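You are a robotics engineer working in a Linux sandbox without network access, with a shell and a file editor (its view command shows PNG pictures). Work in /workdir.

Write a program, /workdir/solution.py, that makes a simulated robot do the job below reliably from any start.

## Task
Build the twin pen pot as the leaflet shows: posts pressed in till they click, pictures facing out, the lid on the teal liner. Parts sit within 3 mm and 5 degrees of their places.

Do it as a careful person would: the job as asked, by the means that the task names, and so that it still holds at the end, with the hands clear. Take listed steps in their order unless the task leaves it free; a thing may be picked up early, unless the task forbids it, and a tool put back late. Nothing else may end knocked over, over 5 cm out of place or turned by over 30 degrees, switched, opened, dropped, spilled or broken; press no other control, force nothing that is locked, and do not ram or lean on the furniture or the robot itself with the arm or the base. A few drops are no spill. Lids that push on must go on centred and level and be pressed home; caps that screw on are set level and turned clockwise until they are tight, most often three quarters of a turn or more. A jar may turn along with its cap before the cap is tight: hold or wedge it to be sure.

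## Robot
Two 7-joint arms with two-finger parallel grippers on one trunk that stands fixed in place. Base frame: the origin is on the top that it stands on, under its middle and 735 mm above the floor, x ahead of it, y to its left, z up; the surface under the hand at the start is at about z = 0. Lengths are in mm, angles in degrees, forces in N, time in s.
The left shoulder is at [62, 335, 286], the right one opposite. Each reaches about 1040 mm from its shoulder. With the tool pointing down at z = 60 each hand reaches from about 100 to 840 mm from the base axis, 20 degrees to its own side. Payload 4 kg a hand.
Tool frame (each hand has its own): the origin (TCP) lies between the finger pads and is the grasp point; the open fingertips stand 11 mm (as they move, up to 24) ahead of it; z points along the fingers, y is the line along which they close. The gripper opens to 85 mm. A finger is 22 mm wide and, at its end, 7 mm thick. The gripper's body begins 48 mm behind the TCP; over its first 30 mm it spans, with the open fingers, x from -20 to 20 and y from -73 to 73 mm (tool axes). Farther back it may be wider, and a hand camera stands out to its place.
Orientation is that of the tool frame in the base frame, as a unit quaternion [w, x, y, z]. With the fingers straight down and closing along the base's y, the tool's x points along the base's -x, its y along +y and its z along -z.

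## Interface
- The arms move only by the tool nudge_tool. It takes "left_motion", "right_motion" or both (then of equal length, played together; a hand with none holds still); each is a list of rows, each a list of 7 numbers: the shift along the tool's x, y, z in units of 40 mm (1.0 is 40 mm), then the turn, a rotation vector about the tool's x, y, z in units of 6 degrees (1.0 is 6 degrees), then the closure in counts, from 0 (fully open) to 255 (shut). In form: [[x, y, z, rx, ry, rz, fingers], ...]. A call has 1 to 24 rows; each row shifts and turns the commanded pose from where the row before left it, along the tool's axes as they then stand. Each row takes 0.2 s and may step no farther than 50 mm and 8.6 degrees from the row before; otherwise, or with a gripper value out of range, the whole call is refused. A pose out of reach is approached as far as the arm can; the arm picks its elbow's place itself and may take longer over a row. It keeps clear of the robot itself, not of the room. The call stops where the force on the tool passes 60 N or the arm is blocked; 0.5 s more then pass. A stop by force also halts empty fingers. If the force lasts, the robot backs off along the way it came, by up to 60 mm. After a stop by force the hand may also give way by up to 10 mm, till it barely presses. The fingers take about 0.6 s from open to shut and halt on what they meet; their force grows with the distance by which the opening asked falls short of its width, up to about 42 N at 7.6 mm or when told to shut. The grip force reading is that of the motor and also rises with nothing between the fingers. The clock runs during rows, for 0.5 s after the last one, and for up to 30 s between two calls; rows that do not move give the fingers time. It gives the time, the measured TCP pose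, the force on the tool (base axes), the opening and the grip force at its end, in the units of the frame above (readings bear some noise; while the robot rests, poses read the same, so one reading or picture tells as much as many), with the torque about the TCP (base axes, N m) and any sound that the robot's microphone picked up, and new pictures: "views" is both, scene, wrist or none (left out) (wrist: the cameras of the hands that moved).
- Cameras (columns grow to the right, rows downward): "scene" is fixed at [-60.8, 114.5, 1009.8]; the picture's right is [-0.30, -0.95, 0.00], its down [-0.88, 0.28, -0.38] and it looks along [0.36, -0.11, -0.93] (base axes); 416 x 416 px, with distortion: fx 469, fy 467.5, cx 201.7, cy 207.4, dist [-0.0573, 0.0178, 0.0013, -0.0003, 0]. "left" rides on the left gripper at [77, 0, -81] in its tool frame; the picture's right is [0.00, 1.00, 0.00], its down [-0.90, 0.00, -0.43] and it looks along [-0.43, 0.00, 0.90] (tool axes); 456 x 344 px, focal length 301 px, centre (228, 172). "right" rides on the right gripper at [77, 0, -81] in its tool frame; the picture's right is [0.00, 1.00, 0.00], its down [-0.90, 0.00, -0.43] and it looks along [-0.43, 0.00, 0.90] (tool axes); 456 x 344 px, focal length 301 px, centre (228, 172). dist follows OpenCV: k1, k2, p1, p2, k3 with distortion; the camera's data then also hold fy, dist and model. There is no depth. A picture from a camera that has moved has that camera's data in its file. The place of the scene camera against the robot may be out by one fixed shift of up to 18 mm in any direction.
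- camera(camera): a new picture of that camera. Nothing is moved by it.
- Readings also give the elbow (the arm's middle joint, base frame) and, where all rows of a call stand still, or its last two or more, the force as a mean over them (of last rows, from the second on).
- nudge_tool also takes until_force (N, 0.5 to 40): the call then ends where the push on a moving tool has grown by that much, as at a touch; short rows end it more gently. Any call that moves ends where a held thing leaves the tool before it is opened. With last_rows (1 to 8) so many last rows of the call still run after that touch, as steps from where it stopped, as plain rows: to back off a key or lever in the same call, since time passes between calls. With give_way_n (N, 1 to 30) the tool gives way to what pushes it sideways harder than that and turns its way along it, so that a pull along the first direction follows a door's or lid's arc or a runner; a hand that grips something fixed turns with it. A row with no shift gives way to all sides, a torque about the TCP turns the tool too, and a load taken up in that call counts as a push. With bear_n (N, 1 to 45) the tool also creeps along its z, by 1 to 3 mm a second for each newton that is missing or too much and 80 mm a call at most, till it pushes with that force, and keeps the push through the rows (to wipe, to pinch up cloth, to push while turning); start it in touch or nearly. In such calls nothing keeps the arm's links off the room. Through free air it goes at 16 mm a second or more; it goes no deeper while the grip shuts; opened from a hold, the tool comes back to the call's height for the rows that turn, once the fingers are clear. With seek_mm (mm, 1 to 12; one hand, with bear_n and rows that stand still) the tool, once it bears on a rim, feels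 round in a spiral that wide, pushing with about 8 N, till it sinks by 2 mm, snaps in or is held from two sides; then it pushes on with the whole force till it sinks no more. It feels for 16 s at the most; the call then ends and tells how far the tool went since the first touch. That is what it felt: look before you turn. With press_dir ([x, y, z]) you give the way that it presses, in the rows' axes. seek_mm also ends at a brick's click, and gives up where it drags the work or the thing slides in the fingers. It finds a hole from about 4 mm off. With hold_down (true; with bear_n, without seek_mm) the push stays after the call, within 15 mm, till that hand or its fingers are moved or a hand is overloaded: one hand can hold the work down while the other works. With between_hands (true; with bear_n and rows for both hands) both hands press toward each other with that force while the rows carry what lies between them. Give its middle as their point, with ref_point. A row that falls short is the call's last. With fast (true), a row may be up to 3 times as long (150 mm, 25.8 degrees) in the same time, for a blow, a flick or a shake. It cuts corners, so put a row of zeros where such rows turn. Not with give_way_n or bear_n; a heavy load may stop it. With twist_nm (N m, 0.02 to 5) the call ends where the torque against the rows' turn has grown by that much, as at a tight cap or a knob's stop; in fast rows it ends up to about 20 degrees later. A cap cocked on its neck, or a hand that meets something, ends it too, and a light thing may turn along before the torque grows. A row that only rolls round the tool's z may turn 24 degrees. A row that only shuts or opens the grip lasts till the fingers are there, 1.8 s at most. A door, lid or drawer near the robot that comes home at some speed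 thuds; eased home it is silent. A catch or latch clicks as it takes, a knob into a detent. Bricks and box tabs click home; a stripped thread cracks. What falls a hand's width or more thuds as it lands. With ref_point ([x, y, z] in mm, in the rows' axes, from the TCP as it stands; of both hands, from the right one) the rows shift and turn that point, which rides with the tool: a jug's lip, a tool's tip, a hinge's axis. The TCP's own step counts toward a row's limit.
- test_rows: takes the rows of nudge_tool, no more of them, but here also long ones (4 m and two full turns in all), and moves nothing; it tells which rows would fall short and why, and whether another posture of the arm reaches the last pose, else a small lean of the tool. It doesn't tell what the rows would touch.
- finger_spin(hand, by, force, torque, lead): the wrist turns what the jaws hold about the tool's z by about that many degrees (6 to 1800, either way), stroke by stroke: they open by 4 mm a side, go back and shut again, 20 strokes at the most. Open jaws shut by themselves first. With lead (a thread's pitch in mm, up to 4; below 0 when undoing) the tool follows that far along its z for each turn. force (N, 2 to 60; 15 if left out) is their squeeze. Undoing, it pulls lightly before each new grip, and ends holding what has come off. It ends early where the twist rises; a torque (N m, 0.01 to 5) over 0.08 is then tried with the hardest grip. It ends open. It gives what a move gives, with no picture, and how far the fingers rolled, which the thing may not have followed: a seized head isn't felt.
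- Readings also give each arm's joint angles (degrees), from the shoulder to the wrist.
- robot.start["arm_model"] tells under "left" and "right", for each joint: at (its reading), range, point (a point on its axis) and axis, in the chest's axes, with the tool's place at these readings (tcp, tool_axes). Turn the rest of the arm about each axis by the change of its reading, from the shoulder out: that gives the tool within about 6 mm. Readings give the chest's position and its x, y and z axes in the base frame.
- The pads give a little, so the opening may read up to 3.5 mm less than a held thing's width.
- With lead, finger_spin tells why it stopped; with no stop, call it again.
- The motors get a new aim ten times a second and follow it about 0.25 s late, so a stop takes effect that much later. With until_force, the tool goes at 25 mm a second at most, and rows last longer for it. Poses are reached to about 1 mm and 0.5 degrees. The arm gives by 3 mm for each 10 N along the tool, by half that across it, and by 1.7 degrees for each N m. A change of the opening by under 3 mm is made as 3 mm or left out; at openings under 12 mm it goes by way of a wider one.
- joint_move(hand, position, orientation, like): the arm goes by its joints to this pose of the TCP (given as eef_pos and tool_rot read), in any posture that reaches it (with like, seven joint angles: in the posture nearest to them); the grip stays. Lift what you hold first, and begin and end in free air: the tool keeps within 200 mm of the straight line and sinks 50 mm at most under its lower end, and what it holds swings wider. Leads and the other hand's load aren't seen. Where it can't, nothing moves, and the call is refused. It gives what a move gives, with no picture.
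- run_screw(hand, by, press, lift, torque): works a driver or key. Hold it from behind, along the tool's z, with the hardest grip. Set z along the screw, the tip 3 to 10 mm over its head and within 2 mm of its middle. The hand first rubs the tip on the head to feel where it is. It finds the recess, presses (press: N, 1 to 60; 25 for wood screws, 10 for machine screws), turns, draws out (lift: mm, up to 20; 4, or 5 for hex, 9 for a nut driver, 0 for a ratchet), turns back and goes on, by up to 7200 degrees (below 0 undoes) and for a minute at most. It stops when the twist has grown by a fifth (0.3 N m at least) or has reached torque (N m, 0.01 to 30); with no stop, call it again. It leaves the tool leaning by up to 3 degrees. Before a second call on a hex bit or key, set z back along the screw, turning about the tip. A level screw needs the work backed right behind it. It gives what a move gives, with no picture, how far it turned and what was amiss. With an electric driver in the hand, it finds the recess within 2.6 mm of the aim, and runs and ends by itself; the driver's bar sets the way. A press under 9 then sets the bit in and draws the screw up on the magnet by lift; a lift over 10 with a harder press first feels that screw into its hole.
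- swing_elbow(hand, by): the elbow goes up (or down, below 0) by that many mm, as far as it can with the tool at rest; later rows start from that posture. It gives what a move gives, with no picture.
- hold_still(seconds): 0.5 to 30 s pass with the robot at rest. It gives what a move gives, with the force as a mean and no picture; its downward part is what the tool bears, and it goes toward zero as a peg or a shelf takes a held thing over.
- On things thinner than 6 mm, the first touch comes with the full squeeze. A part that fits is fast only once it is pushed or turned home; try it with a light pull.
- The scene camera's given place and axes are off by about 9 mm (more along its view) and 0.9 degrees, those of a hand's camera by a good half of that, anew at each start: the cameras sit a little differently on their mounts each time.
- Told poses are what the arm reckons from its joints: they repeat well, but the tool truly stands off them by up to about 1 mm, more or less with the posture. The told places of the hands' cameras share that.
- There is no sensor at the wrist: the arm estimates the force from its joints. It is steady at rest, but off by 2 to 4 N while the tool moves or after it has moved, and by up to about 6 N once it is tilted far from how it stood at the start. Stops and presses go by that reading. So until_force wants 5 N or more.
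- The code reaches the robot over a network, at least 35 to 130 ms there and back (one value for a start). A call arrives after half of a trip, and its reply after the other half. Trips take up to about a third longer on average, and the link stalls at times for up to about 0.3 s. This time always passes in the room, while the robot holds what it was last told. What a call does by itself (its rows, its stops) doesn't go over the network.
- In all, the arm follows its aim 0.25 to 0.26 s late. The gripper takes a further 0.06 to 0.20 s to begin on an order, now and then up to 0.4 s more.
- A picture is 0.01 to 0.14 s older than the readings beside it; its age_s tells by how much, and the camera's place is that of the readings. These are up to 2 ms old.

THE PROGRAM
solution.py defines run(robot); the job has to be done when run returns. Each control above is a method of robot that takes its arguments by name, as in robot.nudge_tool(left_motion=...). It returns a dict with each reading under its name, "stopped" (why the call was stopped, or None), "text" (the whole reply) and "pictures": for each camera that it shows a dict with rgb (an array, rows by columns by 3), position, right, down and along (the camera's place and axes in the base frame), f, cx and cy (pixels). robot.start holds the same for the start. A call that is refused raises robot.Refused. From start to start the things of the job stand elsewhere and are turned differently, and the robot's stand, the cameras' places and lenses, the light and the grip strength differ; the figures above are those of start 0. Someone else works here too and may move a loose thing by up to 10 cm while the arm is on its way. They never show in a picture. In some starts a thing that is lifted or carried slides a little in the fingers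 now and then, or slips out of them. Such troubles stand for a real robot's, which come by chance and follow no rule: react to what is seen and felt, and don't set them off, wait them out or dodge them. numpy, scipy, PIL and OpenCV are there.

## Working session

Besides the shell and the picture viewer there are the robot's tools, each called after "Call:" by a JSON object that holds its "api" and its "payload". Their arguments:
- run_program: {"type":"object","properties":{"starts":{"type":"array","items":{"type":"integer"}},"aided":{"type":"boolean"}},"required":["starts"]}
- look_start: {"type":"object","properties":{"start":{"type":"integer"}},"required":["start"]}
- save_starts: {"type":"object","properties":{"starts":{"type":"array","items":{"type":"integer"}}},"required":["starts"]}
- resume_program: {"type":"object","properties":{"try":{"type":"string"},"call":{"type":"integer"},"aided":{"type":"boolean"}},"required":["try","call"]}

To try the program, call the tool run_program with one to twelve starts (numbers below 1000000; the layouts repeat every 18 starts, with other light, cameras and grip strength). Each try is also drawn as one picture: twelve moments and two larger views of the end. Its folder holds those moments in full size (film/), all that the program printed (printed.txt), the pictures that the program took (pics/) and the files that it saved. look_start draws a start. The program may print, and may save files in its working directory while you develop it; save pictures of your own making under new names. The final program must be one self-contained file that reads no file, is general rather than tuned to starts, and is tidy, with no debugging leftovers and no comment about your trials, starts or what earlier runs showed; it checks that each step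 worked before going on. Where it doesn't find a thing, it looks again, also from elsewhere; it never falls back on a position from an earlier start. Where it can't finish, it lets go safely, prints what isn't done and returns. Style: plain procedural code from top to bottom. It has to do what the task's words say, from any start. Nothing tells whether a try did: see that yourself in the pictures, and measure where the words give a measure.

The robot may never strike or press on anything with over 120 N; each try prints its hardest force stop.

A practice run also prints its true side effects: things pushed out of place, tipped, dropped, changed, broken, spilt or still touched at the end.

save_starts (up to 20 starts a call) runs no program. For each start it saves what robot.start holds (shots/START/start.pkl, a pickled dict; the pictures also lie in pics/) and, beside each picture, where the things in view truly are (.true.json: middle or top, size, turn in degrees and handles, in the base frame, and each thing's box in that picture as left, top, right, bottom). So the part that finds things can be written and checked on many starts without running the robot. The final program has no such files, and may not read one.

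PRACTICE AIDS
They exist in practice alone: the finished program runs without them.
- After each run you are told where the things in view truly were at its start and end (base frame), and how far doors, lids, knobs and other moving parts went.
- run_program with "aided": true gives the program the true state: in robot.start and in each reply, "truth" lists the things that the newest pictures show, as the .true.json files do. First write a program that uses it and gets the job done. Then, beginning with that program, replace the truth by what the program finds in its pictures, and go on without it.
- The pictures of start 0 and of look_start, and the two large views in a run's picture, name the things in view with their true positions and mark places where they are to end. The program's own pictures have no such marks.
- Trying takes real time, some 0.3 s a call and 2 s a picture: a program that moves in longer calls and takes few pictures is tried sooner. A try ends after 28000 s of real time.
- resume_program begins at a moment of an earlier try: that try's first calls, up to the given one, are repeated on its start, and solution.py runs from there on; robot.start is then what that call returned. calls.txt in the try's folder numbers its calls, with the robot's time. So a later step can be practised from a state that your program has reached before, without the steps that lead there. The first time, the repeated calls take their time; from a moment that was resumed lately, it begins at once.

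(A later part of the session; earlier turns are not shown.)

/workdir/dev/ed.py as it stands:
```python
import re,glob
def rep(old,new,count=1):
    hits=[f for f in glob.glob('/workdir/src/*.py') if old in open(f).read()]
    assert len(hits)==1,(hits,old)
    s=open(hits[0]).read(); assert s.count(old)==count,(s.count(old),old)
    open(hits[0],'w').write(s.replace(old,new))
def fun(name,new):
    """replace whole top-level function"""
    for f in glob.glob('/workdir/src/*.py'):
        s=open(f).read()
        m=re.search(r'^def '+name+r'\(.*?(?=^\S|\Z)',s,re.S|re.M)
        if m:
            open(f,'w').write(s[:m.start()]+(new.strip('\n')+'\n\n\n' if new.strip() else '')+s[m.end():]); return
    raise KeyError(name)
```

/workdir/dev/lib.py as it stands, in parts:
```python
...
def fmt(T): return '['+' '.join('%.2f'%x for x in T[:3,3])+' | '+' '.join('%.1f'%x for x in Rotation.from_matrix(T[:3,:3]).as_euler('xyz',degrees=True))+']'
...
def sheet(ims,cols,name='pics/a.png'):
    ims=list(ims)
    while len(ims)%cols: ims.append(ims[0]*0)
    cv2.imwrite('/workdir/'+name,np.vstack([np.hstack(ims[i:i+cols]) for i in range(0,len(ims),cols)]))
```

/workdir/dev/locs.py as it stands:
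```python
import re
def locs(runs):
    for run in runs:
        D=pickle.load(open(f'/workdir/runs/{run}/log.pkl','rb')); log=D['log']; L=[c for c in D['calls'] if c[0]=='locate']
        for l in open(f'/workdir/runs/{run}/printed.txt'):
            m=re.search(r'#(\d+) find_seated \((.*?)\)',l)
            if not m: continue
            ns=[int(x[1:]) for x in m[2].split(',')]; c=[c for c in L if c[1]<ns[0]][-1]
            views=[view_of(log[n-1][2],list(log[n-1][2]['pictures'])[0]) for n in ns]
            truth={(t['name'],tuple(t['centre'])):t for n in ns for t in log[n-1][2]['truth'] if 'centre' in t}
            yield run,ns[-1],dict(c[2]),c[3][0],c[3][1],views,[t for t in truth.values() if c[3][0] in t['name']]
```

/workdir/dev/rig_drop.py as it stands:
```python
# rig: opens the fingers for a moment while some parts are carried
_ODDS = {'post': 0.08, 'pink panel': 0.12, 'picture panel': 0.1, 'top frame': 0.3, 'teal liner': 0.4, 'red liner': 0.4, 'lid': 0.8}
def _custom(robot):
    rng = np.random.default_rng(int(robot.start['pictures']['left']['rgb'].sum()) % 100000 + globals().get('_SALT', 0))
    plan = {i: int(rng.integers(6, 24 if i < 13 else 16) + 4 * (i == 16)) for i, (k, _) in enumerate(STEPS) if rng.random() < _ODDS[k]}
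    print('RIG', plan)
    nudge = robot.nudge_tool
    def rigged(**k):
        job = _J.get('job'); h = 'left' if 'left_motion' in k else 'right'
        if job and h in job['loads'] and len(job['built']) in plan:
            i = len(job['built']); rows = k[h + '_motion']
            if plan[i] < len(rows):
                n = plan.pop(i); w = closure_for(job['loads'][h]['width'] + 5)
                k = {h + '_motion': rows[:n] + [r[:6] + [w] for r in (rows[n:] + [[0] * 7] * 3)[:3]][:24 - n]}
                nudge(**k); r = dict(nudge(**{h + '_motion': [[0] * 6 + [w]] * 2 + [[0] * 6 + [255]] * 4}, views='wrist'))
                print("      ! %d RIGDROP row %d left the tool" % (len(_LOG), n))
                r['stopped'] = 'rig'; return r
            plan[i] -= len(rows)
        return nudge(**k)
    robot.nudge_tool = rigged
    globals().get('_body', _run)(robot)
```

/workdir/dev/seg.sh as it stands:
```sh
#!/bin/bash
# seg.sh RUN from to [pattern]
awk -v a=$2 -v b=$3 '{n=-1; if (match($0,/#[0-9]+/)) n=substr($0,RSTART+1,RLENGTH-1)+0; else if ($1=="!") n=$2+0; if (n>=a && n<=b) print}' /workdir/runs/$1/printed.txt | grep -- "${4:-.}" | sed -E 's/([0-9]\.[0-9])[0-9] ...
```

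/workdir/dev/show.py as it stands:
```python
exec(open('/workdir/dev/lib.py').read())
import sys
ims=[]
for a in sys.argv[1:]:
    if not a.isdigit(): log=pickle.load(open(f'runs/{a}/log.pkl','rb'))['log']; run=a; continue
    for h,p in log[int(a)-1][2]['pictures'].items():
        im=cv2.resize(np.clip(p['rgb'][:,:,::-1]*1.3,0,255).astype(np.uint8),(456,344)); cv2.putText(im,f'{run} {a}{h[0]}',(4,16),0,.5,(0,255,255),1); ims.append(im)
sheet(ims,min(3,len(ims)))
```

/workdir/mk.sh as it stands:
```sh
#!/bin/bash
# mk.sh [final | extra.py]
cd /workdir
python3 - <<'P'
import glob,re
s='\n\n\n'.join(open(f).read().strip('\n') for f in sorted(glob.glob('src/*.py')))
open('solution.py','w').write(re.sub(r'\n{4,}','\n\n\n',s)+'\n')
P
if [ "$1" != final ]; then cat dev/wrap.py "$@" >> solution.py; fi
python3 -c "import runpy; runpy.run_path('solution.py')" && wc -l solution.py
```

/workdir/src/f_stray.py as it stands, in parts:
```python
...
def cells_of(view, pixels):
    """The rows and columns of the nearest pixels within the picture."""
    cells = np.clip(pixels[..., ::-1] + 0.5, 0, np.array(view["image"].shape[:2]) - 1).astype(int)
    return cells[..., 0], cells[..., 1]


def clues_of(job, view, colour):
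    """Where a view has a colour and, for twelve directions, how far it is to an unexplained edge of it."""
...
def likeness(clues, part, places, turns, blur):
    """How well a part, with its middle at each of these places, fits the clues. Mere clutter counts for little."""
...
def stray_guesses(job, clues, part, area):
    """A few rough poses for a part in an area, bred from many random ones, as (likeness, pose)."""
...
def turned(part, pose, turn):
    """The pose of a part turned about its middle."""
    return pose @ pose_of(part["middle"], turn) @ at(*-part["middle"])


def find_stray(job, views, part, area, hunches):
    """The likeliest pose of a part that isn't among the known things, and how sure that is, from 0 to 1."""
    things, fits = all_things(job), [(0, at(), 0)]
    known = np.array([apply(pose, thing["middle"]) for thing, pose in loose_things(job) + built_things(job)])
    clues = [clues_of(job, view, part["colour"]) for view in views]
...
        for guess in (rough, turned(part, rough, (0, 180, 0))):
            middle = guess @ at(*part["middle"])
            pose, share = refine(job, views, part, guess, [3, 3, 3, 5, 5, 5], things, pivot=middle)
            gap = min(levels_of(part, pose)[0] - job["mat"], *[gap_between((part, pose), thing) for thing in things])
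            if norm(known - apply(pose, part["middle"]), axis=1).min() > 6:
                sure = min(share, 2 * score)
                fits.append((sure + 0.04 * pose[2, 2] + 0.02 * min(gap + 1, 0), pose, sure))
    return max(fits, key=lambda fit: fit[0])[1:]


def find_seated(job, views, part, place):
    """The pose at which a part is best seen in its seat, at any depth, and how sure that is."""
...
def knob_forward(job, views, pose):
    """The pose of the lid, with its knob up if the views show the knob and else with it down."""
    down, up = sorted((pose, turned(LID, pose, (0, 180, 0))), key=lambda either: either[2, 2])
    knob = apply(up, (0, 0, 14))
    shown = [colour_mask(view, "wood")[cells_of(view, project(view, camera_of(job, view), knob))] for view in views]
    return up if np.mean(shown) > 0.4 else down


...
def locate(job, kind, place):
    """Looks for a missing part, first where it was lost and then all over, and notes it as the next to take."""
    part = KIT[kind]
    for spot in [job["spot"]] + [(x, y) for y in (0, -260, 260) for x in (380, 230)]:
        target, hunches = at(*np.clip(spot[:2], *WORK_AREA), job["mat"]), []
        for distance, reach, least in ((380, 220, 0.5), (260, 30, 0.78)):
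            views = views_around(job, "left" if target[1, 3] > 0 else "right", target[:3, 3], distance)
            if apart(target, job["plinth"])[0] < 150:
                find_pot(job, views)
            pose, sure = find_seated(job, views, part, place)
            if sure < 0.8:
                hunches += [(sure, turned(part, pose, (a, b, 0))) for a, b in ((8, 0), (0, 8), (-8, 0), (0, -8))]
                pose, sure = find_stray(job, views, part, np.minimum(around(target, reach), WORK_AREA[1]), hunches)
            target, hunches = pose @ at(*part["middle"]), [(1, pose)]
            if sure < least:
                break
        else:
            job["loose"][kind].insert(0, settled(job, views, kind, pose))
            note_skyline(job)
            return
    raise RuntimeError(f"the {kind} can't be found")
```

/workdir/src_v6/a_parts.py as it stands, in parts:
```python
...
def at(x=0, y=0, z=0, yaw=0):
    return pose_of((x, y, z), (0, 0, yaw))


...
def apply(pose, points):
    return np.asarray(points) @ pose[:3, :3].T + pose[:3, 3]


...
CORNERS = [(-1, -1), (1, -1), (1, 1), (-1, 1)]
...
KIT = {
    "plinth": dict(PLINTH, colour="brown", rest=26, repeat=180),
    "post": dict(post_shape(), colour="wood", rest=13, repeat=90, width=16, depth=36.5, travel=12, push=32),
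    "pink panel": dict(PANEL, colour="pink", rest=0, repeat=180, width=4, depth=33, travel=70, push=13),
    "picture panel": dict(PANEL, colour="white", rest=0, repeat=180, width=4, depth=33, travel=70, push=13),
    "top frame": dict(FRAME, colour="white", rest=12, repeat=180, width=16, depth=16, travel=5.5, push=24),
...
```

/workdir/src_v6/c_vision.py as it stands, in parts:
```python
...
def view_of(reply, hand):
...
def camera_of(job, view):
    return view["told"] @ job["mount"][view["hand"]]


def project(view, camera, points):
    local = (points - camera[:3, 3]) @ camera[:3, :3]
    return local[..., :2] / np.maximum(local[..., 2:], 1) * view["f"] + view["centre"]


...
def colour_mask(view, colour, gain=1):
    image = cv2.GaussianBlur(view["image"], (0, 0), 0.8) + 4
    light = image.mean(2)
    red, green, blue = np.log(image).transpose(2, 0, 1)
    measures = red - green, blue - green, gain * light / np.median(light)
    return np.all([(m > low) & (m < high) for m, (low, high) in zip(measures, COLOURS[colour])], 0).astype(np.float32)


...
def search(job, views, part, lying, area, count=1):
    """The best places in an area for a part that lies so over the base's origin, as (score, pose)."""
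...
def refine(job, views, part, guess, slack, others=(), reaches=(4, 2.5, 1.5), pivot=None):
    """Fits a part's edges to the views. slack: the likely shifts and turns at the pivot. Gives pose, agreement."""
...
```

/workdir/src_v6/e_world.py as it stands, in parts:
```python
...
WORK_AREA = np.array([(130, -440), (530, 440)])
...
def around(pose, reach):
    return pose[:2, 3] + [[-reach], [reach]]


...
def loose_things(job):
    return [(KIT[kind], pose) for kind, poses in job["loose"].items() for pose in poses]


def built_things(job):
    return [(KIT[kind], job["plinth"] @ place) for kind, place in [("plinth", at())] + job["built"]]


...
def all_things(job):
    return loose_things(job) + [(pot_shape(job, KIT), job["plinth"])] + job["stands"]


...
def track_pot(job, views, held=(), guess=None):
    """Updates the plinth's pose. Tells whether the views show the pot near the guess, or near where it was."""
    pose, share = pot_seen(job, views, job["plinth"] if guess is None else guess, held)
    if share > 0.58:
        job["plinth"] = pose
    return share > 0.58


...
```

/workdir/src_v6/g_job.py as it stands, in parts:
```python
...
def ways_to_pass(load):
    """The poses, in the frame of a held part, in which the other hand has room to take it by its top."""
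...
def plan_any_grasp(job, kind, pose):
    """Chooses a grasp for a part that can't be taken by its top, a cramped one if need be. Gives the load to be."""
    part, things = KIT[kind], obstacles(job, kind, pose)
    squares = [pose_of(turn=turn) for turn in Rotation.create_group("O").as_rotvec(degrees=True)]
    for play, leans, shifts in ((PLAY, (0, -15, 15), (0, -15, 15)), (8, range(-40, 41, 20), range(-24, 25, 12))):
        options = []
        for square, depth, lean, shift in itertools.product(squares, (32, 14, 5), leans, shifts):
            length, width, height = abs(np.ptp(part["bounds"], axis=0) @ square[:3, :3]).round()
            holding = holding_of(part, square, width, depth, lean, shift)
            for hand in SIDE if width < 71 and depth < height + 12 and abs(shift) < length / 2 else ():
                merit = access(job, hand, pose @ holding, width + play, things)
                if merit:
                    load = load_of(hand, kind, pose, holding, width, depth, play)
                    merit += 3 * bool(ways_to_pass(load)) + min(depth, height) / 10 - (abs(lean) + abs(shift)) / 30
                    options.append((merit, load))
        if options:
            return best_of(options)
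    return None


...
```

```bash
cd /workdir && cat > /tmp/t.py <<'E'
exec(open('/workdir/dev/lib.py').read())
D=pickle.load(open('runs/019_start4/log.pkl','rb')); log=D['log']
c=[c for c in D['calls'] if c[0]=='locate'][-1]; job=c[2]; print(c[1],job['spot'],[fmt(p) for p in job['loose']['picture panel']])
views=[view_of(log[n-1][2],'right') for n in (299,300,301,302)]
part=KIT['picture panel']
for t in log[301][2]['truth']:
    if 'panel' in str(t.get('name','')): print(t)
t=time.time()
S=search(job,views,part,at(z=job['mat']),around(at(*job['spot']),220),4); print(time.time()-t)
for s,p in S:
    q,sh=refine(job,views,part,p,[3,3,3,5,5,5],all_things(job),pivot=p@at(*part['middle'])); print(s,fmt(p),fmt(q),sh)
clues=[clues_of(job,v,'white') for v in views]
for s,p in S: print(likeness(clues,part,apply(p,[part['middle']]),Rotation.from_matrix([p[:3,:3]]),1.2))
for s,p in stray_guesses(job,clues,part,around(at(*job['spot']),220)): print(s,fmt(p))
sheet([np.dstack([c['mask']*120,c['mask']*120,(c['distances'].min(0)<0.5)*255]).astype(np.uint8) for c in clues],2)
E
python3 /tmp/t.py
```

```text
297 [ 325.6 -169.7  205.5] ['[265.00 -170.00 9.13 | 0.0 0.0 90.0]']
{'name': 'picture panel', 'centre': [281.0, 131.0, 70.0], 'size': [55.0, 4.0, 69.0], 'yaw': -91.0, 'tilt': 0, 'foot_top_z': [35.0, 104.0]}
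{'name': 'picture panel', 'centre': [280.0, 68.0, 70.0], 'size': [55.0, 4.0, 69.0], 'yaw': -90.0, 'tilt': 0, 'foot_top_z': [35.0, 104.0]}
{'name': 'picture panel', 'centre': [325.0, -170.0, 44.0], 'size': [55.0, 4.0, 69.0], 'yaw': -89.0, 'tilt': 0, 'foot_top_z': [9.0, 78.0]}
{'name': 'picture panel', 'centre': [265.0, -170.0, 44.0], 'size': [55.0, 4.0, 69.0], 'yaw': -90.0, 'tilt': 0, 'foot_top_z': [9.0, 78.0]}
{'name': 'pink panel', 'centre': [312.0, 36.0, 70.0], 'size': [55.0, 4.0, 69.0], 'yaw': 0.0, 'tilt': 0, 'foot_top_z': [35.0, 104.0]}
{'name': 'pink panel', 'centre': [313.0, 100.0, 70.0], 'size': [55.0, 4.0, 69.0], 'yaw': -1.0, 'tilt': 0, 'foot_top_z': [35.0, 104.0]}
{'name': 'pink panel', 'centre': [313.0, 163.0, 70.0], 'size': [55.0, 4.0, 69.0], 'yaw': 179.0, 'tilt': 0, 'foot_top_z': [35.0, 104.0]}
1.2493584156036377
0.8828305006027222 [325.60 -169.70 9.13 | 0.0 0.0 90.0] [325.70 -169.32 9.22 | 0.1 -0.1 90.8] 0.9561911740723404
0.8809854984283447 [265.60 -169.70 9.13 | 0.0 0.0 90.0] [265.53 -169.71 8.94 | 0.1 -0.3 89.9] 0.953561583800784
0.2684409022331238 [522.60 -48.70 9.13 | 0.0 0.0 93.1] [524.46 -48.13 10.91 | -2.1 -1.1 92.5] 0.4830036752153828
0.2626832127571106 [264.60 -206.70 9.13 | 0.0 0.0 86.9] [263.37 -211.78 9.71 | 1.7 4.1 90.1] 0.5496879790125948
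[0.34]
[0.]
[0.12]
[0.12]
0.43385866 [208.43 -277.31 -16.57 | -44.3 86.7 -134.8]
0.41391987 [206.06 -261.59 8.11 | 93.4 -10.5 90.4]
0.41339755 [223.40 -309.58 -16.03 | 76.1 -44.9 -175.0]
0.4119043 [221.67 -309.15 -18.56 | 71.8 -44.5 -174.4]
```

View /workdir/pics/a.png

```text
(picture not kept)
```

```bash
cd /workdir && python3 - <<'E'
exec(open('dev/ed.py').read())
rep('''    clues = [clues_of(job, view, part["colour"]) for view in views]
    for score, rough in stray_guesses(job, clues, part, area) + hunches:
''','''    clues = [clues_of(job, view, part["colour"]) for view in views]
    standing = [found for found in search(job, views, part, at(z=job["mat"] + part["rest"]), area, 7) if found[0] > 0.4]
    for score, rough in standing + stray_guesses(job, clues, part, area) + hunches:
''')
E
cat dev/t_stray.py; cat dev/drops.py | head -30
```

```text
exec(open('/workdir/dev/drops.py').read())
out={}
for s in drops(lambda s:s['i']%2==int(sys.argv[1]) and s['i']>=int((sys.argv+[0])[2])):
    part=KIT[s['kind']]; t=time.time(); job=s['st']; job['stands']=job['stands'][:-1]+[(FLOOR,job['stands'][-1][1])]
    area=np.minimum(around(at(*s['spot']),220),(530,440))
    p,sh=find_stray(job,s['far'],part,area); t=time.time()-t
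    T=s['T'][0] if s['T'] else dict(centre=np.zeros(3),tilt=0)
    d=lambda p:'tilt %3.0f/%3d err %5.1f'%(np.degrees(np.arccos(p[2,2])),T['tilt'],norm(apply(p,part['bounds'].mean(0))-T['centre']))
    msg='%2d %-6s %.0fs far %s '%(s['i'],s['kind'][:6],t,np.array(sh))+d(p)
    if s['near']:
        p,sh=find_stray(job,s['near'],part,around(at(*T['centre']),30)); msg+=' | near %s '%np.array(sh)+d(p)
        k=['post','picture panel','lid'][s['i']%3]
        if k!=s['kind']: msg+=' | no %s %s'%(k[:4],np.array(find_stray(job,s['far'],KIT[k],area)[1]))
    print(msg,flush=True); out[s['i']]=p
pickle.dump(out,open('/tmp/stray%s.pkl'%sys.argv[1],'wb'))
exec(open('/workdir/dev/lib.py').read())
import os,sys
def drops(sel=None):
    for i,f in enumerate(sorted(os.listdir('/workdir/dev/drops'))):
        s=pickle.load(open('/workdir/dev/drops/'+f,'rb')); s['i']=i
        if sel and not sel(s): continue
        for k in('far','near'): s[k]=[dict(v,image=v['image'].astype(np.float32)) for v in s[k]]
        yield s
```

```bash
cd /workdir && cat > dev/t_stand.py <<'E'
"""what the upright search adds at each logged look for a missing part"""
exec(open('/workdir/dev/lib.py').read())
import sys,re
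for run in sys.argv[1:]:
    D=pickle.load(open(f'/workdir/runs/{run}/log.pkl','rb')); log=D['log']; L=[c for c in D['calls'] if c[0]=='locate']
    for l in open(f'/workdir/runs/{run}/printed.txt'):
        m=re.search(r'#(\d+) find_stray \((.*?)\) -> \(\[(.*?)\|.*,([\d.]+)\)',l)
        if not m: continue
        ns=[int(x[1:]) for x in m[2].split(',')]; c=[c for c in L if c[1]<ns[0]][-1]; job=c[2]; kind=c[3][0]; part=KIT[kind]
        views=[view_of(log[n-1][2],list(log[n-1][2]['pictures'])[0]) for n in ns]
        p=np.array(m[3].split(),float); things=all_things(job)
        known=np.array([apply(pose, thing["middle"]) for thing, pose in loose_things(job) + built_things(job)])
        out=[]
        for s,g in search(job,views,part,at(z=job['mat']+part['rest']),around(at(*p),200),7):
            if s>0.4:
                q,sh=refine(job,views,part,g,[3,3,3,5,5,5],things,pivot=g@at(*part['middle']))
                if norm(known-apply(q,part['middle']),axis=1).min()>6: out.append('%.2f %.2f %s'%(s,sh,fmt(q)))
        if out: print(run[2:],ns[-1],kind,'old',p.round(),m[4],out,flush=True)
E
export OMP_NUM_THREADS=1; (python3 dev/t_stand.py $(ls runs | grep ^019) > /tmp/o1.txt &  python3 dev/t_stand.py $(ls runs | grep ^018) > /tmp/o2.txt; wait); cut -c1-220 /tmp/o1.txt /tmp/o2.txt
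```

```text
9_start11 173 pink panel old [497.  39.  11.] 0.91 ['0.52 0.65 [303.76 163.12 11.62 | -6.9 -3.7 168.5]']
9_start11 182 pink panel old [496.  40.  11.] 0.87 ['0.43 0.47 [296.25 176.84 9.35 | 2.3 -0.6 0.2]']
9_start11 186 pink panel old [477. 106.  11.] 0.92 ['0.47 0.55 [329.54 148.66 7.12 | 2.5 3.4 165.0]', '0.43 0.00 [277.30 171.57 9.41 | 0.0 0.0 0.0]']
9_start11 196 pink panel old [496.  39.  11.] 0.90 ['0.41 0.67 [309.08 161.04 10.55 | -8.1 3.8 -0.4]']
9_start11 200 pink panel old [496.  39.  11.] 0.91 ['0.53 0.64 [316.70 153.71 7.96 | 0.1 -1.1 168.2]']
9_start11 223 pink panel old [307. -37.  10.] 0.84 ['0.41 0.45 [339.64 -205.79 12.30 | 2.0 -1.4 57.3]']
9_start11 236 pink panel old [307. -37.  11.] 0.88 ['0.47 0.25 [476.59 134.65 6.40 | -0.4 6.7 87.5]']
9_start13 146 post old [310. 197.  29.] 0.93 ['0.61 0.36 [343.60 78.77 22.49 | 0.1 0.2 11.1]']
9_start27 158 pink panel old [ 508. -111.    9.] 0.84 ['0.41 0.66 [330.48 -184.68 5.27 | 3.7 0.6 77.8]']
9_start27 294 picture panel old [394. -41.   9.] 0.97 ['0.84 0.97 [394.25 -40.77 8.61 | 2.2 -0.1 84.8]', '0.80 0.79 [266.25 112.11 8.51 | 0.4 0.2 89.6]', '0.59 0.77 [416.57 126.78 8.66 | -7.4 0.9 95.2]', '0.52 0.73 [576.
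9_start27 298 picture panel old [394. -41.   8.] 0.95 ['0.82 0.95 [394.19 -40.84 8.25 | 2.2 -0.3 84.7]', '0.72 0.86 [252.19 101.07 8.61 | 0.0 0.2 89.8]', '0.54 0.40 [411.59 149.28 6.16 | -4.6 -2.9 89.8]', '0.50 0.63 [534
9_start27 351 picture panel old [ 272. -147.   21.] 0.98 ['0.50 0.36 [452.73 -144.87 6.90 | 2.8 -2.8 95.4]']
9_start27 407 red liner old [330. -61.  11.] 0.97 ['0.89 0.97 [330.37 -61.30 10.86 | -0.0 -0.2 0.4]']
9_start27 411 red liner old [330. -61.   9.] 1.00 ['0.90 1.00 [330.35 -61.18 9.46 | -0.0 -0.0 0.2]']
9_start27 417 top frame old [399. 201.  24.] 0.99 ['0.47 0.99 [398.61 200.58 24.45 | 8.8 -7.4 177.9]']
9_start27 421 top frame old [399. 200.  25.] 0.98 ['0.49 0.98 [398.70 200.25 25.06 | 8.9 -7.5 177.9]']
9_start27 454 teal liner old [436.  40.   9.] 0.92 ['0.83 0.92 [435.88 40.38 9.41 | -0.0 -0.0 -0.3]']
9_start27 458 teal liner old [436.  41.   8.] 0.90 ['0.86 0.90 [435.81 40.81 8.24 | 0.2 -0.1 -0.4]']
9_start29 128 pink panel old [456.  -4.  11.] 0.90 ['0.59 0.45 [422.79 177.85 5.53 | 4.5 1.4 177.5]', '0.44 0.40 [357.39 -178.60 8.51 | -2.5 -1.0 52.0]']
9_start3 67 teal liner old [408. -49.   9.] 0.84 ['0.78 0.84 [407.99 -48.91 9.49 | -0.1 -0.0 0.2]']
9_start3 71 teal liner old [408. -49.   9.] 0.94 ['0.85 0.94 [408.14 -48.68 9.37 | -0.0 -0.2 -0.1]']
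9_start3 260 pink panel old [322.  89.  61.] 0.92 ['0.42 0.56 [289.91 90.94 9.22 | 1.4 -1.0 6.9]']
9_start3 265 pink panel old [322.  88.  62.] 0.91 ['0.40 0.34 [481.13 140.37 8.71 | 1.0 -7.7 98.3]']
9_start4 108 post old [391. 170.  17.] 0.87 ['0.42 0.47 [279.18 101.99 21.94 | 0.2 -0.5 7.1]', '0.42 0.44 [351.02 33.60 22.10 | 0.2 -3.0 -1.1]']
9_start4 302 picture panel old [351. 132.  35.] 0.43 ['0.52 0.67 [409.39 128.48 12.05 | -9.9 -2.6 92.9]']
9_start4 307 picture panel old [346. 130.  95.] 0.43 ['0.46 0.33 [269.31 266.65 8.71 | 0.6 0.5 3.2]', '0.44 0.50 [439.36 247.47 10.03 | -3.2 1.6 4.5]']
9_start4 312 picture panel old [339. 133.  38.] 0.45 ['0.64 0.53 [405.29 207.98 7.27 | -1.1 -1.8 4.1]', '0.47 0.62 [431.52 184.39 9.82 | -0.8 -0.2 90.0]']
9_start4 316 picture panel old [ 274. -263.    1.] 0.68 ['0.88 0.98 [324.89 -169.27 8.99 | 0.5 -0.0 90.6]']
9_start4 320 picture panel old [ 274. -266.   -1.] 0.65 ['0.89 0.94 [325.42 -169.53 9.61 | -0.0 0.2 90.7]']
9_start4 324 picture panel old [ 205. -264.    4.] 0.68 ['0.86 0.97 [325.77 -169.52 9.26 | -0.2 0.0 90.5]']
9_start4 328 picture panel old [ 274. -266.   -3.] 0.54 ['0.89 0.94 [325.32 -169.48 9.54 | 0.0 0.2 90.7]']
9_start4 334 picture panel old [526. 153.  30.] 0.48 ['0.47 0.49 [601.94 21.45 9.17 | 1.5 3.1 48.3]', '0.44 0.52 [523.77 -37.15 7.73 | -1.2 -3.6 92.4]', '0.42 0.59 [701.55 109.45 11.67 | 14.0 -3.8 153.8]', '0.41 0.41 [62
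9_start4 339 picture panel old [348. 133.  37.] 0.41 ['0.61 0.26 [300.34 30.08 8.32 | -2.4 -1.2 88.2]', '0.45 0.37 [508.99 139.44 10.20 | 2.6 1.5 145.5]', '0.41 0.63 [537.06 191.21 9.13 | -3.7 4.7 1.0]', '0.40 0.85 [509.
9_start8 247 picture panel old [299. -60.  11.] 0.88 ['0.52 0.69 [257.71 111.51 7.16 | 1.1 -1.4 82.1]', '0.50 0.38 [479.48 -198.17 8.83 | 2.7 -3.4 150.6]', '0.42 0.48 [448.39 -184.85 9.95 | 1.1 -0.3 98.0]']
9_start8 323 top frame old [435. 256.  20.] 0.98 ['0.87 0.98 [435.30 256.36 20.21 | 0.1 -0.1 0.2]']
9_start8 327 top frame old [435. 256.  21.] 0.99 ['0.87 0.99 [435.20 256.26 20.65 | 0.1 -0.1 0.3]']
9_start8 340 top frame old [436. 257.  20.] 0.99 ['0.87 0.99 [436.05 257.31 20.16 | 0.1 -0.1 0.2]']
9_start8 344 top frame old [436. 257.  21.] 0.99 ['0.87 0.99 [436.05 257.29 20.71 | 0.1 -0.2 0.2]']
9_start8 421 lid old [ 269. -161.   29.] 0.95 ['0.40 0.74 [267.39 -156.13 16.48 | 3.3 1.5 80.6]']
9_start8 425 lid old [ 269. -161.   28.] 0.98 ['0.43 0.75 [268.54 -161.66 25.98 | 2.2 2.4 80.1]']
9_start9 279 picture panel old [ 517. -173.   33.] 0.56 ['0.53 0.63 [326.68 -168.47 11.06 | -1.0 6.5 88.8]', '0.49 0.52 [591.54 -68.67 11.73 | -3.9 -1.8 71.2]', '0.45 0.39 [551.35 -174.77 11.61 | -0.3 -3.6 92.6]', '0.43 
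9_start9 284 picture panel old [ 518. -173.   33.] 0.38 ['0.57 0.44 [318.43 -160.37 10.90 | 4.2 1.4 77.2]', '0.44 0.42 [360.88 -241.67 9.97 | -0.2 0.0 179.1]']
9_start9 294 picture panel old [ 335. -178.   16.] 0.74 ['0.56 0.63 [324.05 -170.31 11.80 | 0.8 8.2 87.2]', '0.51 0.43 [503.80 -71.38 10.74 | 2.7 -2.5 151.8]', '0.45 0.29 [497.82 -112.71 10.19 | -0.8 0.6 164.6]', '0.42 0
9_start9 298 picture panel old [ 326. -177.   15.] 0.94 ['0.54 0.56 [325.08 -168.92 11.28 | -1.0 6.8 85.0]', '0.46 0.37 [525.65 -51.07 7.61 | 0.1 -2.5 8.4]', '0.45 0.34 [528.38 -196.95 12.72 | 1.5 2.7 163.2]', '0.40 0.26
9_start9 387 red liner old [400.  67.  10.] 0.93 ['0.87 0.93 [400.07 66.95 10.14 | -0.2 0.2 -0.8]']
9_start9 391 red liner old [400.  68.  10.] 0.96 ['0.91 0.95 [400.42 67.75 10.00 | 0.2 0.0 -0.9]']
8_start0 137 pink panel old [329. -58.  10.] 0.92 ['0.42 0.70 [330.45 -206.68 9.42 | 0.6 2.0 77.3]']
8_start0 201 pink panel old [330. -63.   9.] 0.98 ['0.88 0.98 [329.65 -62.80 8.90 | -0.0 0.0 120.9]']
8_start0 205 pink panel old [330. -63.  10.] 0.98 ['0.85 0.98 [329.52 -62.87 9.79 | 0.0 0.0 120.9]', '0.42 0.37 [425.12 -214.10 9.42 | 1.0 0.1 133.2]']
8_start0 350 picture panel old [ 254. -162.   23.] 0.91 ['0.61 0.44 [445.44 -151.87 6.39 | 3.8 0.9 91.1]']
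8_start0 472 lid old [ 256. -263.   15.] 0.96 ['0.95 0.96 [256.39 -262.55 15.48 | -0.1 -1.0 76.7]']
8_start0 476 lid old [ 256. -262.   17.] 0.99 ['0.98 0.99 [256.32 -262.17 16.50 | 0.1 1.0 76.7]']
8_start1 148 pink panel old [335.  24.  35.] 0.96 ['0.55 0.52 [329.11 -170.93 10.03 | 5.3 3.0 80.9]']
8_start1 244 picture panel old [177. 296.   8.] 0.26 ['0.55 0.38 [53.10 248.83 8.87 | -3.3 0.3 87.1]']
8_start1 250 picture panel old [278.  68.  95.] 0.92 ['0.47 0.42 [465.45 219.07 8.13 | -3.4 4.2 93.3]', '0.46 0.42 [434.17 245.11 10.18 | -0.7 -0.8 0.6]', '0.44 0.43 [281.74 236.06 8.82 | -1.4 -2.8 88.5]']
8_start1 256 picture panel old [278.  68.  95.] 0.96 ['0.42 0.48 [413.20 258.31 9.86 | -1.8 -0.5 179.9]']
8_start1 292 picture panel old [409. -29.  11.] 0.90 ['0.57 0.61 [267.55 169.33 9.90 | 1.6 3.6 92.4]', '0.47 0.40 [536.02 101.64 9.42 | -1.1 4.0 65.4]', '0.42 0.25 [569.12 -62.51 6.63 | -0.4 -1.1 99.2]']
8_start1 296 picture panel old [370. -86.  11.] 0.94 ['0.69 0.85 [250.23 93.91 8.50 | -0.3 -0.4 90.3]', '0.53 0.29 [566.81 -127.34 7.78 | 0.6 4.1 85.5]', '0.52 0.23 [563.03 -67.35 11.46 | -3.2 2.2 97.0]', '0.45 0.25 [532
8_start1 361 top frame old [413. 231.  16.] 0.95 ['0.52 0.95 [413.23 231.32 16.21 | -0.0 -10.7 -0.5]']
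8_start1 365 top frame old [414. 231.  16.] 0.99 ['0.57 0.99 [413.65 231.29 16.21 | -0.0 -10.7 -0.4]']
8_start1 416 red liner old [431. 129.  11.] 0.96 ['0.89 0.96 [430.77 128.86 11.04 | 0.2 0.2 2.7]']
8_start1 420 red liner old [431. 129.   8.] 0.95 ['0.91 0.95 [431.16 129.06 8.25 | 0.2 -0.1 2.2]']
8_start2 149 pink panel old [346. -49.  10.] 0.90 ['0.41 0.79 [444.86 -250.13 12.08 | -0.8 3.5 86.5]']
8_start2 350 top frame old [402. 213.  16.] 0.88 ['0.48 0.88 [401.73 213.31 16.46 | 0.1 -10.5 4.1]']
8_start2 354 top frame old [402. 213.  17.] 0.94 ['0.51 0.71 [401.62 213.33 16.83 | 0.1 -9.5 4.2]']
8_start2 395 red liner old [456. 148.  10.] 0.91 ['0.84 0.91 [456.04 147.78 10.50 | -0.0 -0.3 3.6]']
8_start2 399 red liner old [456. 148.   9.] 0.94 ['0.88 0.93 [456.39 147.80 9.19 | 0.0 -0.2 3.6]']
8_start4 317 top frame old [427. 240.  16.] 0.96 ['0.56 0.96 [427.19 240.26 16.18 | -5.7 0.0 0.6]']
8_start4 321 top frame old [427. 240.  16.] 0.99 ['0.58 0.98 [427.26 239.90 15.79 | -5.6 -0.1 0.6]']
8_start4 384 lid old [544.   3.  31.] 0.68 ['0.50 0.74 [581.07 -162.69 18.75 | -5.3 -3.4 74.6]']
8_start5 150 pink panel old [ 325. -262.    8.] 0.92 ['0.76 0.89 [324.33 -261.79 8.35 | 6.8 -0.0 90.1]']
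8_start5 155 pink panel old [ 325. -262.    9.] 0.95 ['0.75 0.94 [324.89 -262.05 9.01 | 6.3 0.3 90.1]']
8_start5 204 picture panel old [ 424. -167.   21.] 0.97 ['0.43 0.62 [566.15 -71.93 5.62 | 0.3 3.1 87.8]']
8_start5 209 picture panel old [ 423. -167.   22.] 0.96 ['0.49 0.24 [489.96 -14.19 10.06 | -3.2 -2.2 89.3]', '0.46 0.50 [504.87 26.93 10.78 | -3.6 -1.5 76.4]', '0.44 0.50 [583.29 -13.47 9.51 | 1.2 -0.3 73.7]']
8_start7 249 picture panel old [268.   2.  11.] 0.93 ['0.80 0.84 [349.21 173.69 8.38 | -2.0 -0.7 94.3]', '0.58 0.61 [402.12 177.61 9.36 | 2.6 2.3 4.7]', '0.57 0.66 [449.10 200.25 9.95 | -2.1 1.5 95.1]', '0.50 0.38 [373.2
8_start7 253 picture panel old [288. -64.   9.] 0.96 ['0.48 0.43 [487.16 -93.79 5.34 | 1.5 -2.5 164.1]', '0.46 0.27 [466.12 -5.52 10.91 | 2.8 -1.2 -0.5]', '0.44 0.28 [474.15 -53.16 9.20 | -3.9 -1.6 167.2]']
8_start7 300 top frame old [436. 254.  21.] 0.99 ['0.88 0.99 [436.06 253.54 20.70 | 0.0 -0.0 -0.2]']
8_start7 304 top frame old [436. 253.  21.] 0.99 ['0.87 0.99 [436.04 253.39 20.79 | 0.0 -0.0 -0.2]']
8_start9 103 post old [238. 183.  17.] 0.92 ['0.40 0.27 [358.00 21.55 22.97 | 0.3 -0.5 -1.2]']
8_start9 288 picture panel old [322. -23.  11.] 0.95 ['0.51 0.32 [517.46 -176.19 12.14 | 1.1 -3.2 163.6]']
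8_start9 292 picture panel old [298. -89.  10.] 0.90 ['0.50 0.16 [499.84 -80.19 9.87 | -0.5 1.4 163.2]', '0.48 0.37 [450.23 -188.79 7.82 | -1.8 -3.3 150.3]', '0.41 0.14 [498.51 -38.88 9.22 | -1.0 1.5 174.8]']
```

```bash
cd /workdir && python3 - <<'E'
exec(open('dev/ed.py').read())
rep('area, 7) if found[0] > 0.4]','area, 7) if found[0] > 0.5]')
E
./mk.sh final; grep -n 'RIG' runs/019_start3/printed.txt runs/019_start27/printed.txt | cut -c1-140; python3 dev/show.py 019_start3 261 263 265 019_start27 558 560 562; W=200 dev/seg.sh 019_start27 541 600 'find_stray\|lift_free\|plan_\|close_on\|sight\|!' | head -40
```

```text
1538 solution.py
runs/019_start3/printed.txt:1:RIG {1: 13, 8: 20, 15: 9, 16: 19}
runs/019_start3/printed.txt:80:      ! 40 RIGDROP row 9 left the tool
runs/019_start3/printed.txt:368:      ! 253 RIGDROP row 16 left the tool
runs/019_start27/printed.txt:1:RIG {6: 16, 9: 23, 11: 7, 12: 11, 13: 10, 14: 6, 15: 12, 16: 16}
runs/019_start27/printed.txt:249:      ! 151 RIGDROP row 12 left the tool
runs/019_start27/printed.txt:404:      ! 240 RIGDROP row 2 left the tool
runs/019_start27/printed.txt:503:      ! 287 RIGDROP row 3 left the tool
runs/019_start27/printed.txt:574:      ! 339 RIGDROP row 7 left the tool
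runs/019_start27/printed.txt:639:      ! 380 RIGDROP row 6 left the tool
runs/019_start27/printed.txt:716:      ! 448 RIGDROP row 2 left the tool
runs/019_start27/printed.txt:766:      ! 488 RIGDROP row 8 left the tool
runs/019_start27/printed.txt:828:      ! 549 RIGDROP row 12 left the tool
#541 plan_grasp -> <lid left G[0 0 -28.4|0 0 0] tool[255.0 -262.0 44.0|180 0 0]>
#543 sight v543 lid -> [254.5 -262.6 15.8|0 0 0.1]
#546 close_on -> True
#547 lift_free -> True
! 549 RIGDROP row 12 left the tool
#556 find_stray (v553,v554,v555,v556) -> ([312.3 63.6 124.5|-177.5 -0.6 -179.7],0.8)
#560 plan_grasp -> None
#560 plan_any_grasp -> <lid right G[0 0 -14.0|180 0 -90] tool[312.2 64.4 136.1|-179.9 0 90.3]>
#562 sight v562 lid -> [312.5 64.5 123.0|180 -0.1 -179.8]
#565 close_on -> True
#578 lift_free -> False
#583 find_stray (v580,v581,v582,v583) -> ([312.1 65.1 126.2|-175.5 0.8 179.7],0.8)
#587 find_stray (v584,v585,v586,v587) -> ([312.4 65.1 118.6|-0.8 -1.0 0.3],0.8)
#587 plan_grasp -> None
#587 plan_any_grasp -> <lid left G[0 0 -14.0|180 0 90] tool[312.1 65.3 135.7|-179.0 -0.8 -89.7]>
#589 sight v589 lid -> [311.8 66.8 121.7|-179.2 1.0 179.8]
#592 close_on -> True
```

View /workdir/pics/a.png

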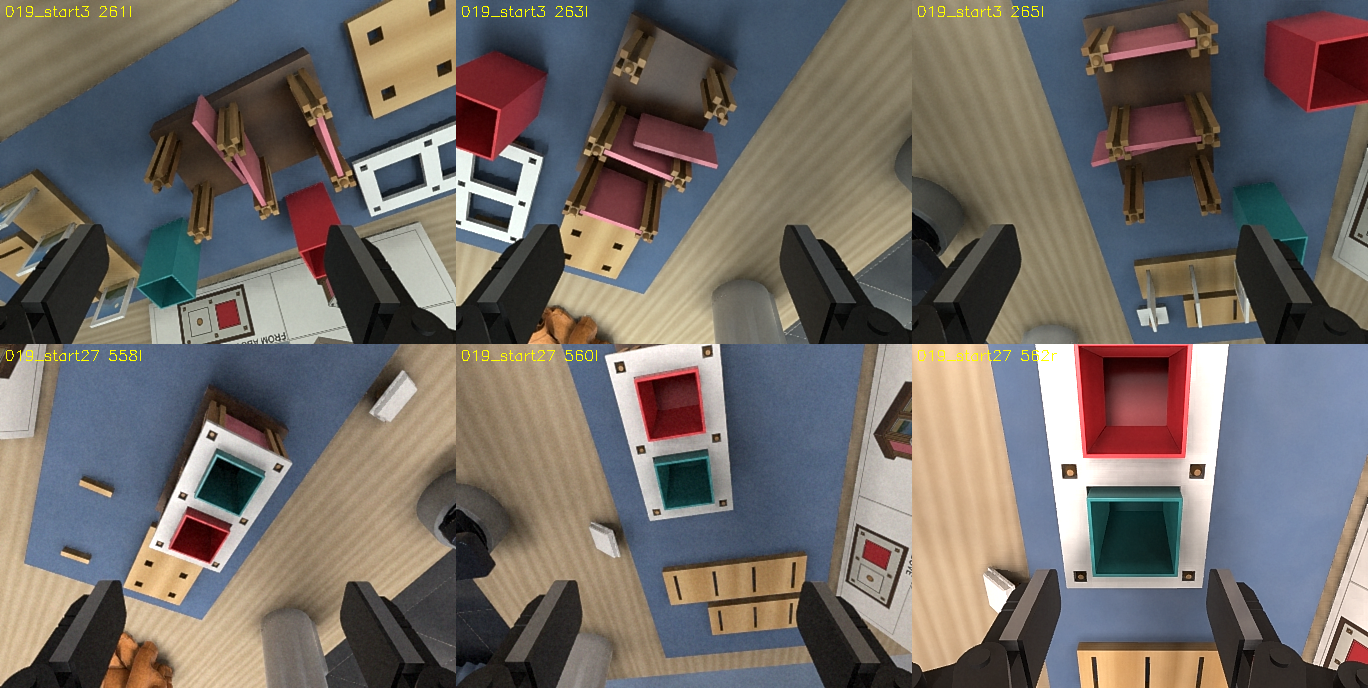

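```bash
cd /workdir && python3 - <<'E'
exec(open('dev/ed.py').read())
rep('''def find_stray(job, views, part, area, hunches):''','''def colour_share(job, views, colour, points):
    """How much of these points the views show in a colour."""
    return np.mean([colour_mask(view, colour)[cells_of(view, project(view, camera_of(job, view), points))]
                    for view in views])


def is_mouth(job, views, part, pose):
    """Whether what is taken for the lid is the open mouth of the teal liner, which has the same outline."""
    spots = apply(pose, [(14 * a, 14 * b, 0) for a, b in CORNERS])
    return part is KIT["lid"] and colour_share(job, views, "teal", spots) > 0.5


def find_stray(job, views, part, area, hunches):''')
rep('''axis=1).min() > 6:
                sure = min(share, 2 * score)
''','''axis=1).min() > 6:
                sure = 0 if is_mouth(job, views, part, pose) else min(share, 2 * score)
''')
rep('''    knob = apply(up, (0, 0, 14))
    shown = [colour_mask(view, "wood")[cells_of(view, project(view, camera_of(job, view), knob))] for view in views]
    return up if np.mean(shown) > 0.4 else down
''','''    return up if colour_share(job, views, "wood", apply(up, (0, 0, 14))) > 0.4 else down
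''')
rep('''            if sure < 0.8:
''','''            if sure < 0.8 or is_mouth(job, views, part, pose):
''')
rep('(8, range(-40, 41, 20), range(-24, 25, 12))','(8, range(-40, 41, 20), range(-33, 34, 11))')
E
cat > /tmp/t.py <<'E'
exec(open('/workdir/dev/lib.py').read()); exec(open('/workdir/dev/locs.py').read())
import os
D=pickle.load(open('runs/019_start3/log.pkl','rb'))
c=[c for c in D['calls'] if c[0]=='take' and c[3][0]=='pink panel'][-1]; job=c[2]; pose=job['loose']['pink panel'].pop(0); print(c[1],fmt(pose))
t=time.time(); l=plan_any_grasp(job,'pink panel',pose); print(time.time()-t, l and (l['hand'],fmt(l['tool']),fmt(l['grasp']),l['width'],l['depth'],l['opening'],len(ways_to_pass(l))))
k=0
for run,n,job,kind,place,views,truth in locs([r for r in sorted(os.listdir('runs')) if r[:3] in('018','019')]):
    if kind!='lid': continue
    if run=='019_start27':
        k+=1
        if k>3: continue
    part=KIT[kind]; track_pot(job,views); pose,s=find_seated(job,views,part,place)
    sh=colour_share(job,views,'teal',apply(pose, [(14 * a, 14 * b, 0) for a, b in CORNERS]))
    msg=''
    if run=='019_start27' and k==1:
        hunches=[(s, turned(part, pose, (8 * a, 8 * b, 0))) for a, b in ((1, 0), (0, 1), (-1, 0), (0, -1))]
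        p,sure=find_stray(job,views,part,np.minimum(around(at(*job['spot']),220),WORK_AREA[1]),hunches); msg=fmt(p)+' %.2f'%sure
    print(run[2:],n,'seated %.2f teal %.2f'%(s,sh),[(t['centre'],t['tilt']) for t in truth][:1],msg,flush=True)
E
python3 /tmp/t.py
```

```text
265 [321.95 88.32 62.07 | 171.2 -89.8 -163.1]
8.382270097732544 ('left', '[251.65 78.36 83.11 | -180.0 -20.2 8.0]', '[59.35 -0.00 44.29 | -180.0 70.0 0.0]', np.float64(4.0), 32, np.float64(12.0), 2)
8_start0 472 seated 0.22 teal 0.30 [([256.0, -262.0, 21.0], 0)] 
8_start0 476 seated 0.00 teal 0.00 [([256.0, -262.0, 21.0], 0)] 
8_start4 384 seated 0.59 teal 0.00 [([311.0, 67.0, 132.0], 10)] 
8_start4 388 seated 0.00 teal 0.00 [([311.0, 67.0, 132.0], 10)] 
8_start4 394 seated 0.67 teal 0.00 [([311.0, 67.0, 132.0], 10)] 
8_start4 399 seated 0.58 teal 0.00 [([311.0, 67.0, 132.0], 10)] 
8_start4 403 seated 0.00 teal 0.06 [([311.0, 67.0, 132.0], 10)] 
8_start4 407 seated 0.00 teal 0.00 [([311.0, 67.0, 132.0], 10)] 
8_start4 413 seated 0.45 teal 0.00 [([311.0, 67.0, 132.0], 10)] 
8_start4 417 seated 0.00 teal 0.00 [([311.0, 67.0, 132.0], 10)] 
8_start4 422 seated 0.40 teal 0.00 [([311.0, 67.0, 132.0], 10)] 
8_start8 397 seated 0.49 teal 0.00 [([316.0, 67.0, 132.0], 9)] 
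8_start8 401 seated 0.17 teal 0.00 [([316.0, 67.0, 132.0], 9)] 
8_start8 407 seated 0.61 teal 0.00 [([316.0, 67.0, 132.0], 9)] 
8_start8 412 seated 0.58 teal 0.00 [([316.0, 67.0, 132.0], 9)] 
8_start8 416 seated 0.00 teal 0.12 [([316.0, 67.0, 132.0], 9)] 
8_start8 420 seated 0.00 teal 0.00 [] 
8_start8 426 seated 0.47 teal 0.00 [([316.0, 67.0, 132.0], 9)] 
8_start8 431 seated 0.52 teal 0.00 [([316.0, 67.0, 132.0], 9)] 
9_start11 498 seated 0.89 teal 0.00 [([314.0, 62.0, 128.0], 0)] 
9_start11 503 seated 0.95 teal 0.00 [([314.0, 62.0, 128.0], 0)] 
9_start27 556 seated 0.45 teal 1.00 [([182.0, -60.0, 13.0], 141)] [178.93 -61.57 14.81 | -4.6 -28.2 2.4] 0.73
9_start27 560 seated 0.86 teal 0.94 [([182.0, -60.0, 13.0], 141)] 
9_start27 583 seated 0.62 teal 1.00 [([182.0, -60.0, 13.0], 141)] 
9_start29 366 seated 0.73 teal 0.00 [([313.0, 66.0, 132.0], 9)] 
9_start29 370 seated 0.64 teal 0.00 [([313.0, 66.0, 132.0], 9)] 
9_start8 421 seated 0.73 teal 0.85 [([269.0, -162.0, 33.0], 0)] 
9_start8 425 seated 0.11 teal 0.12 [([269.0, -162.0, 33.0], 0)] 
9_start9 427 seated 0.54 teal 0.00 [([309.0, 61.0, 135.0], 0)] 
9_start9 431 seated 0.51 teal 0.00 [([309.0, 61.0, 135.0], 0)] 
9_start9 440 seated 0.45 teal 0.00 [([308.0, 61.0, 135.0], 0)] 
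9_start9 445 seated 0.51 teal 0.00 [([308.0, 61.0, 135.0], 0)] 
```

```bash
cd /workdir && for r in runs/013_* runs/016_* runs/017_*; do awk -v r=$(basename $r) '/^== call/{k=$6" "$7; t=$5} /held thing left/{print r, k, "dt", $3-t, $5,$6,$7, $12,$13}' $r/printed.txt | sed 's/\[[-0-9.]* dt/dt/' | grep -v 'w [1-9]' ; done | cut -c1-100; cat dev/rig_wrong.py
```

```text
013_start11 picture panel dt 21.8 [263.1, -169.9, 189.1] w 0.0
013_start8 post dt 11.2 [335.7, 233.0, 191.0] w 0.0
016_start12 teal liner dt 10.7 [435.3, 43.9, 213.5] w 0.0
016_start15 post dt 15.9 [344.3, 163.3, 220.6] w 0.0
016_start15 picture panel dt 77.4 [430.4, -117.9, 212.4] w 0.0
017_start22 lid dt 13.7 [308.0, 48.2, 194.9] w 0.0
017_start25 post dt 14.6 [278.3, 46.8, 232.4] w 0.0
017_start25 picture panel dt 13.7 [264.9, -169.5, 191.6] w 0.0
017_start29 pink panel dt 13.3 [382.4, -96.7, 213.6] w 0.0

# rig: one picture panel is misread, liners are always tamped
_read = read_panel
def read_panel(job, load, pose):
    p = _read(job, load, pose)
    if p is not None and not _J.get('flipped') and len(job['built']) == 9 + int(job['robot'].start['pictures']['left']['rgb'].sum()) % 6:
        _J['flipped'] = True; print("      ! %d RIG heard: misread'" % len(_LOG)); return p @ at(yaw=180)
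    return p
_home = press_home
def press_home(job, load, place):
    return _home(job, load, place) and ('liner' not in load['kind'] or tamp(job, load['kind'], place))
```

```bash
cd /workdir && rm -rf src_v7 && cp -r src src_v7
python3 - <<'E'
s=open('/workdir/dev/rig_drop.py').read()
s=s.replace("'post': 0.08, 'pink panel': 0.12, 'picture panel': 0.1, 'top frame': 0.3, 'teal liner': 0.4, 'red liner': 0.4, 'lid': 0.8","'post': 0.08, 'pink panel': 0.15, 'picture panel': 0.3, 'top frame': 0.25, 'teal liner': 0.25, 'red liner': 0.25, 'lid': 0.7")
s=s.replace("int(rng.integers(6, 24 if i < 13 else 16) + 4 * (i == 16))","int(rng.integers(6, 18 if i < 13 else 16) + 4 * (i == 16))")
open('/workdir/dev/rig_drop2.py','w').write(s+'\n_SALT = 11\n')
E
./mk.sh dev/rig_drop2.py; df -h /workdir | tail -1
```

```text
1632 solution.py
/dev/vda        252G  9.0G   73G  12% /
```

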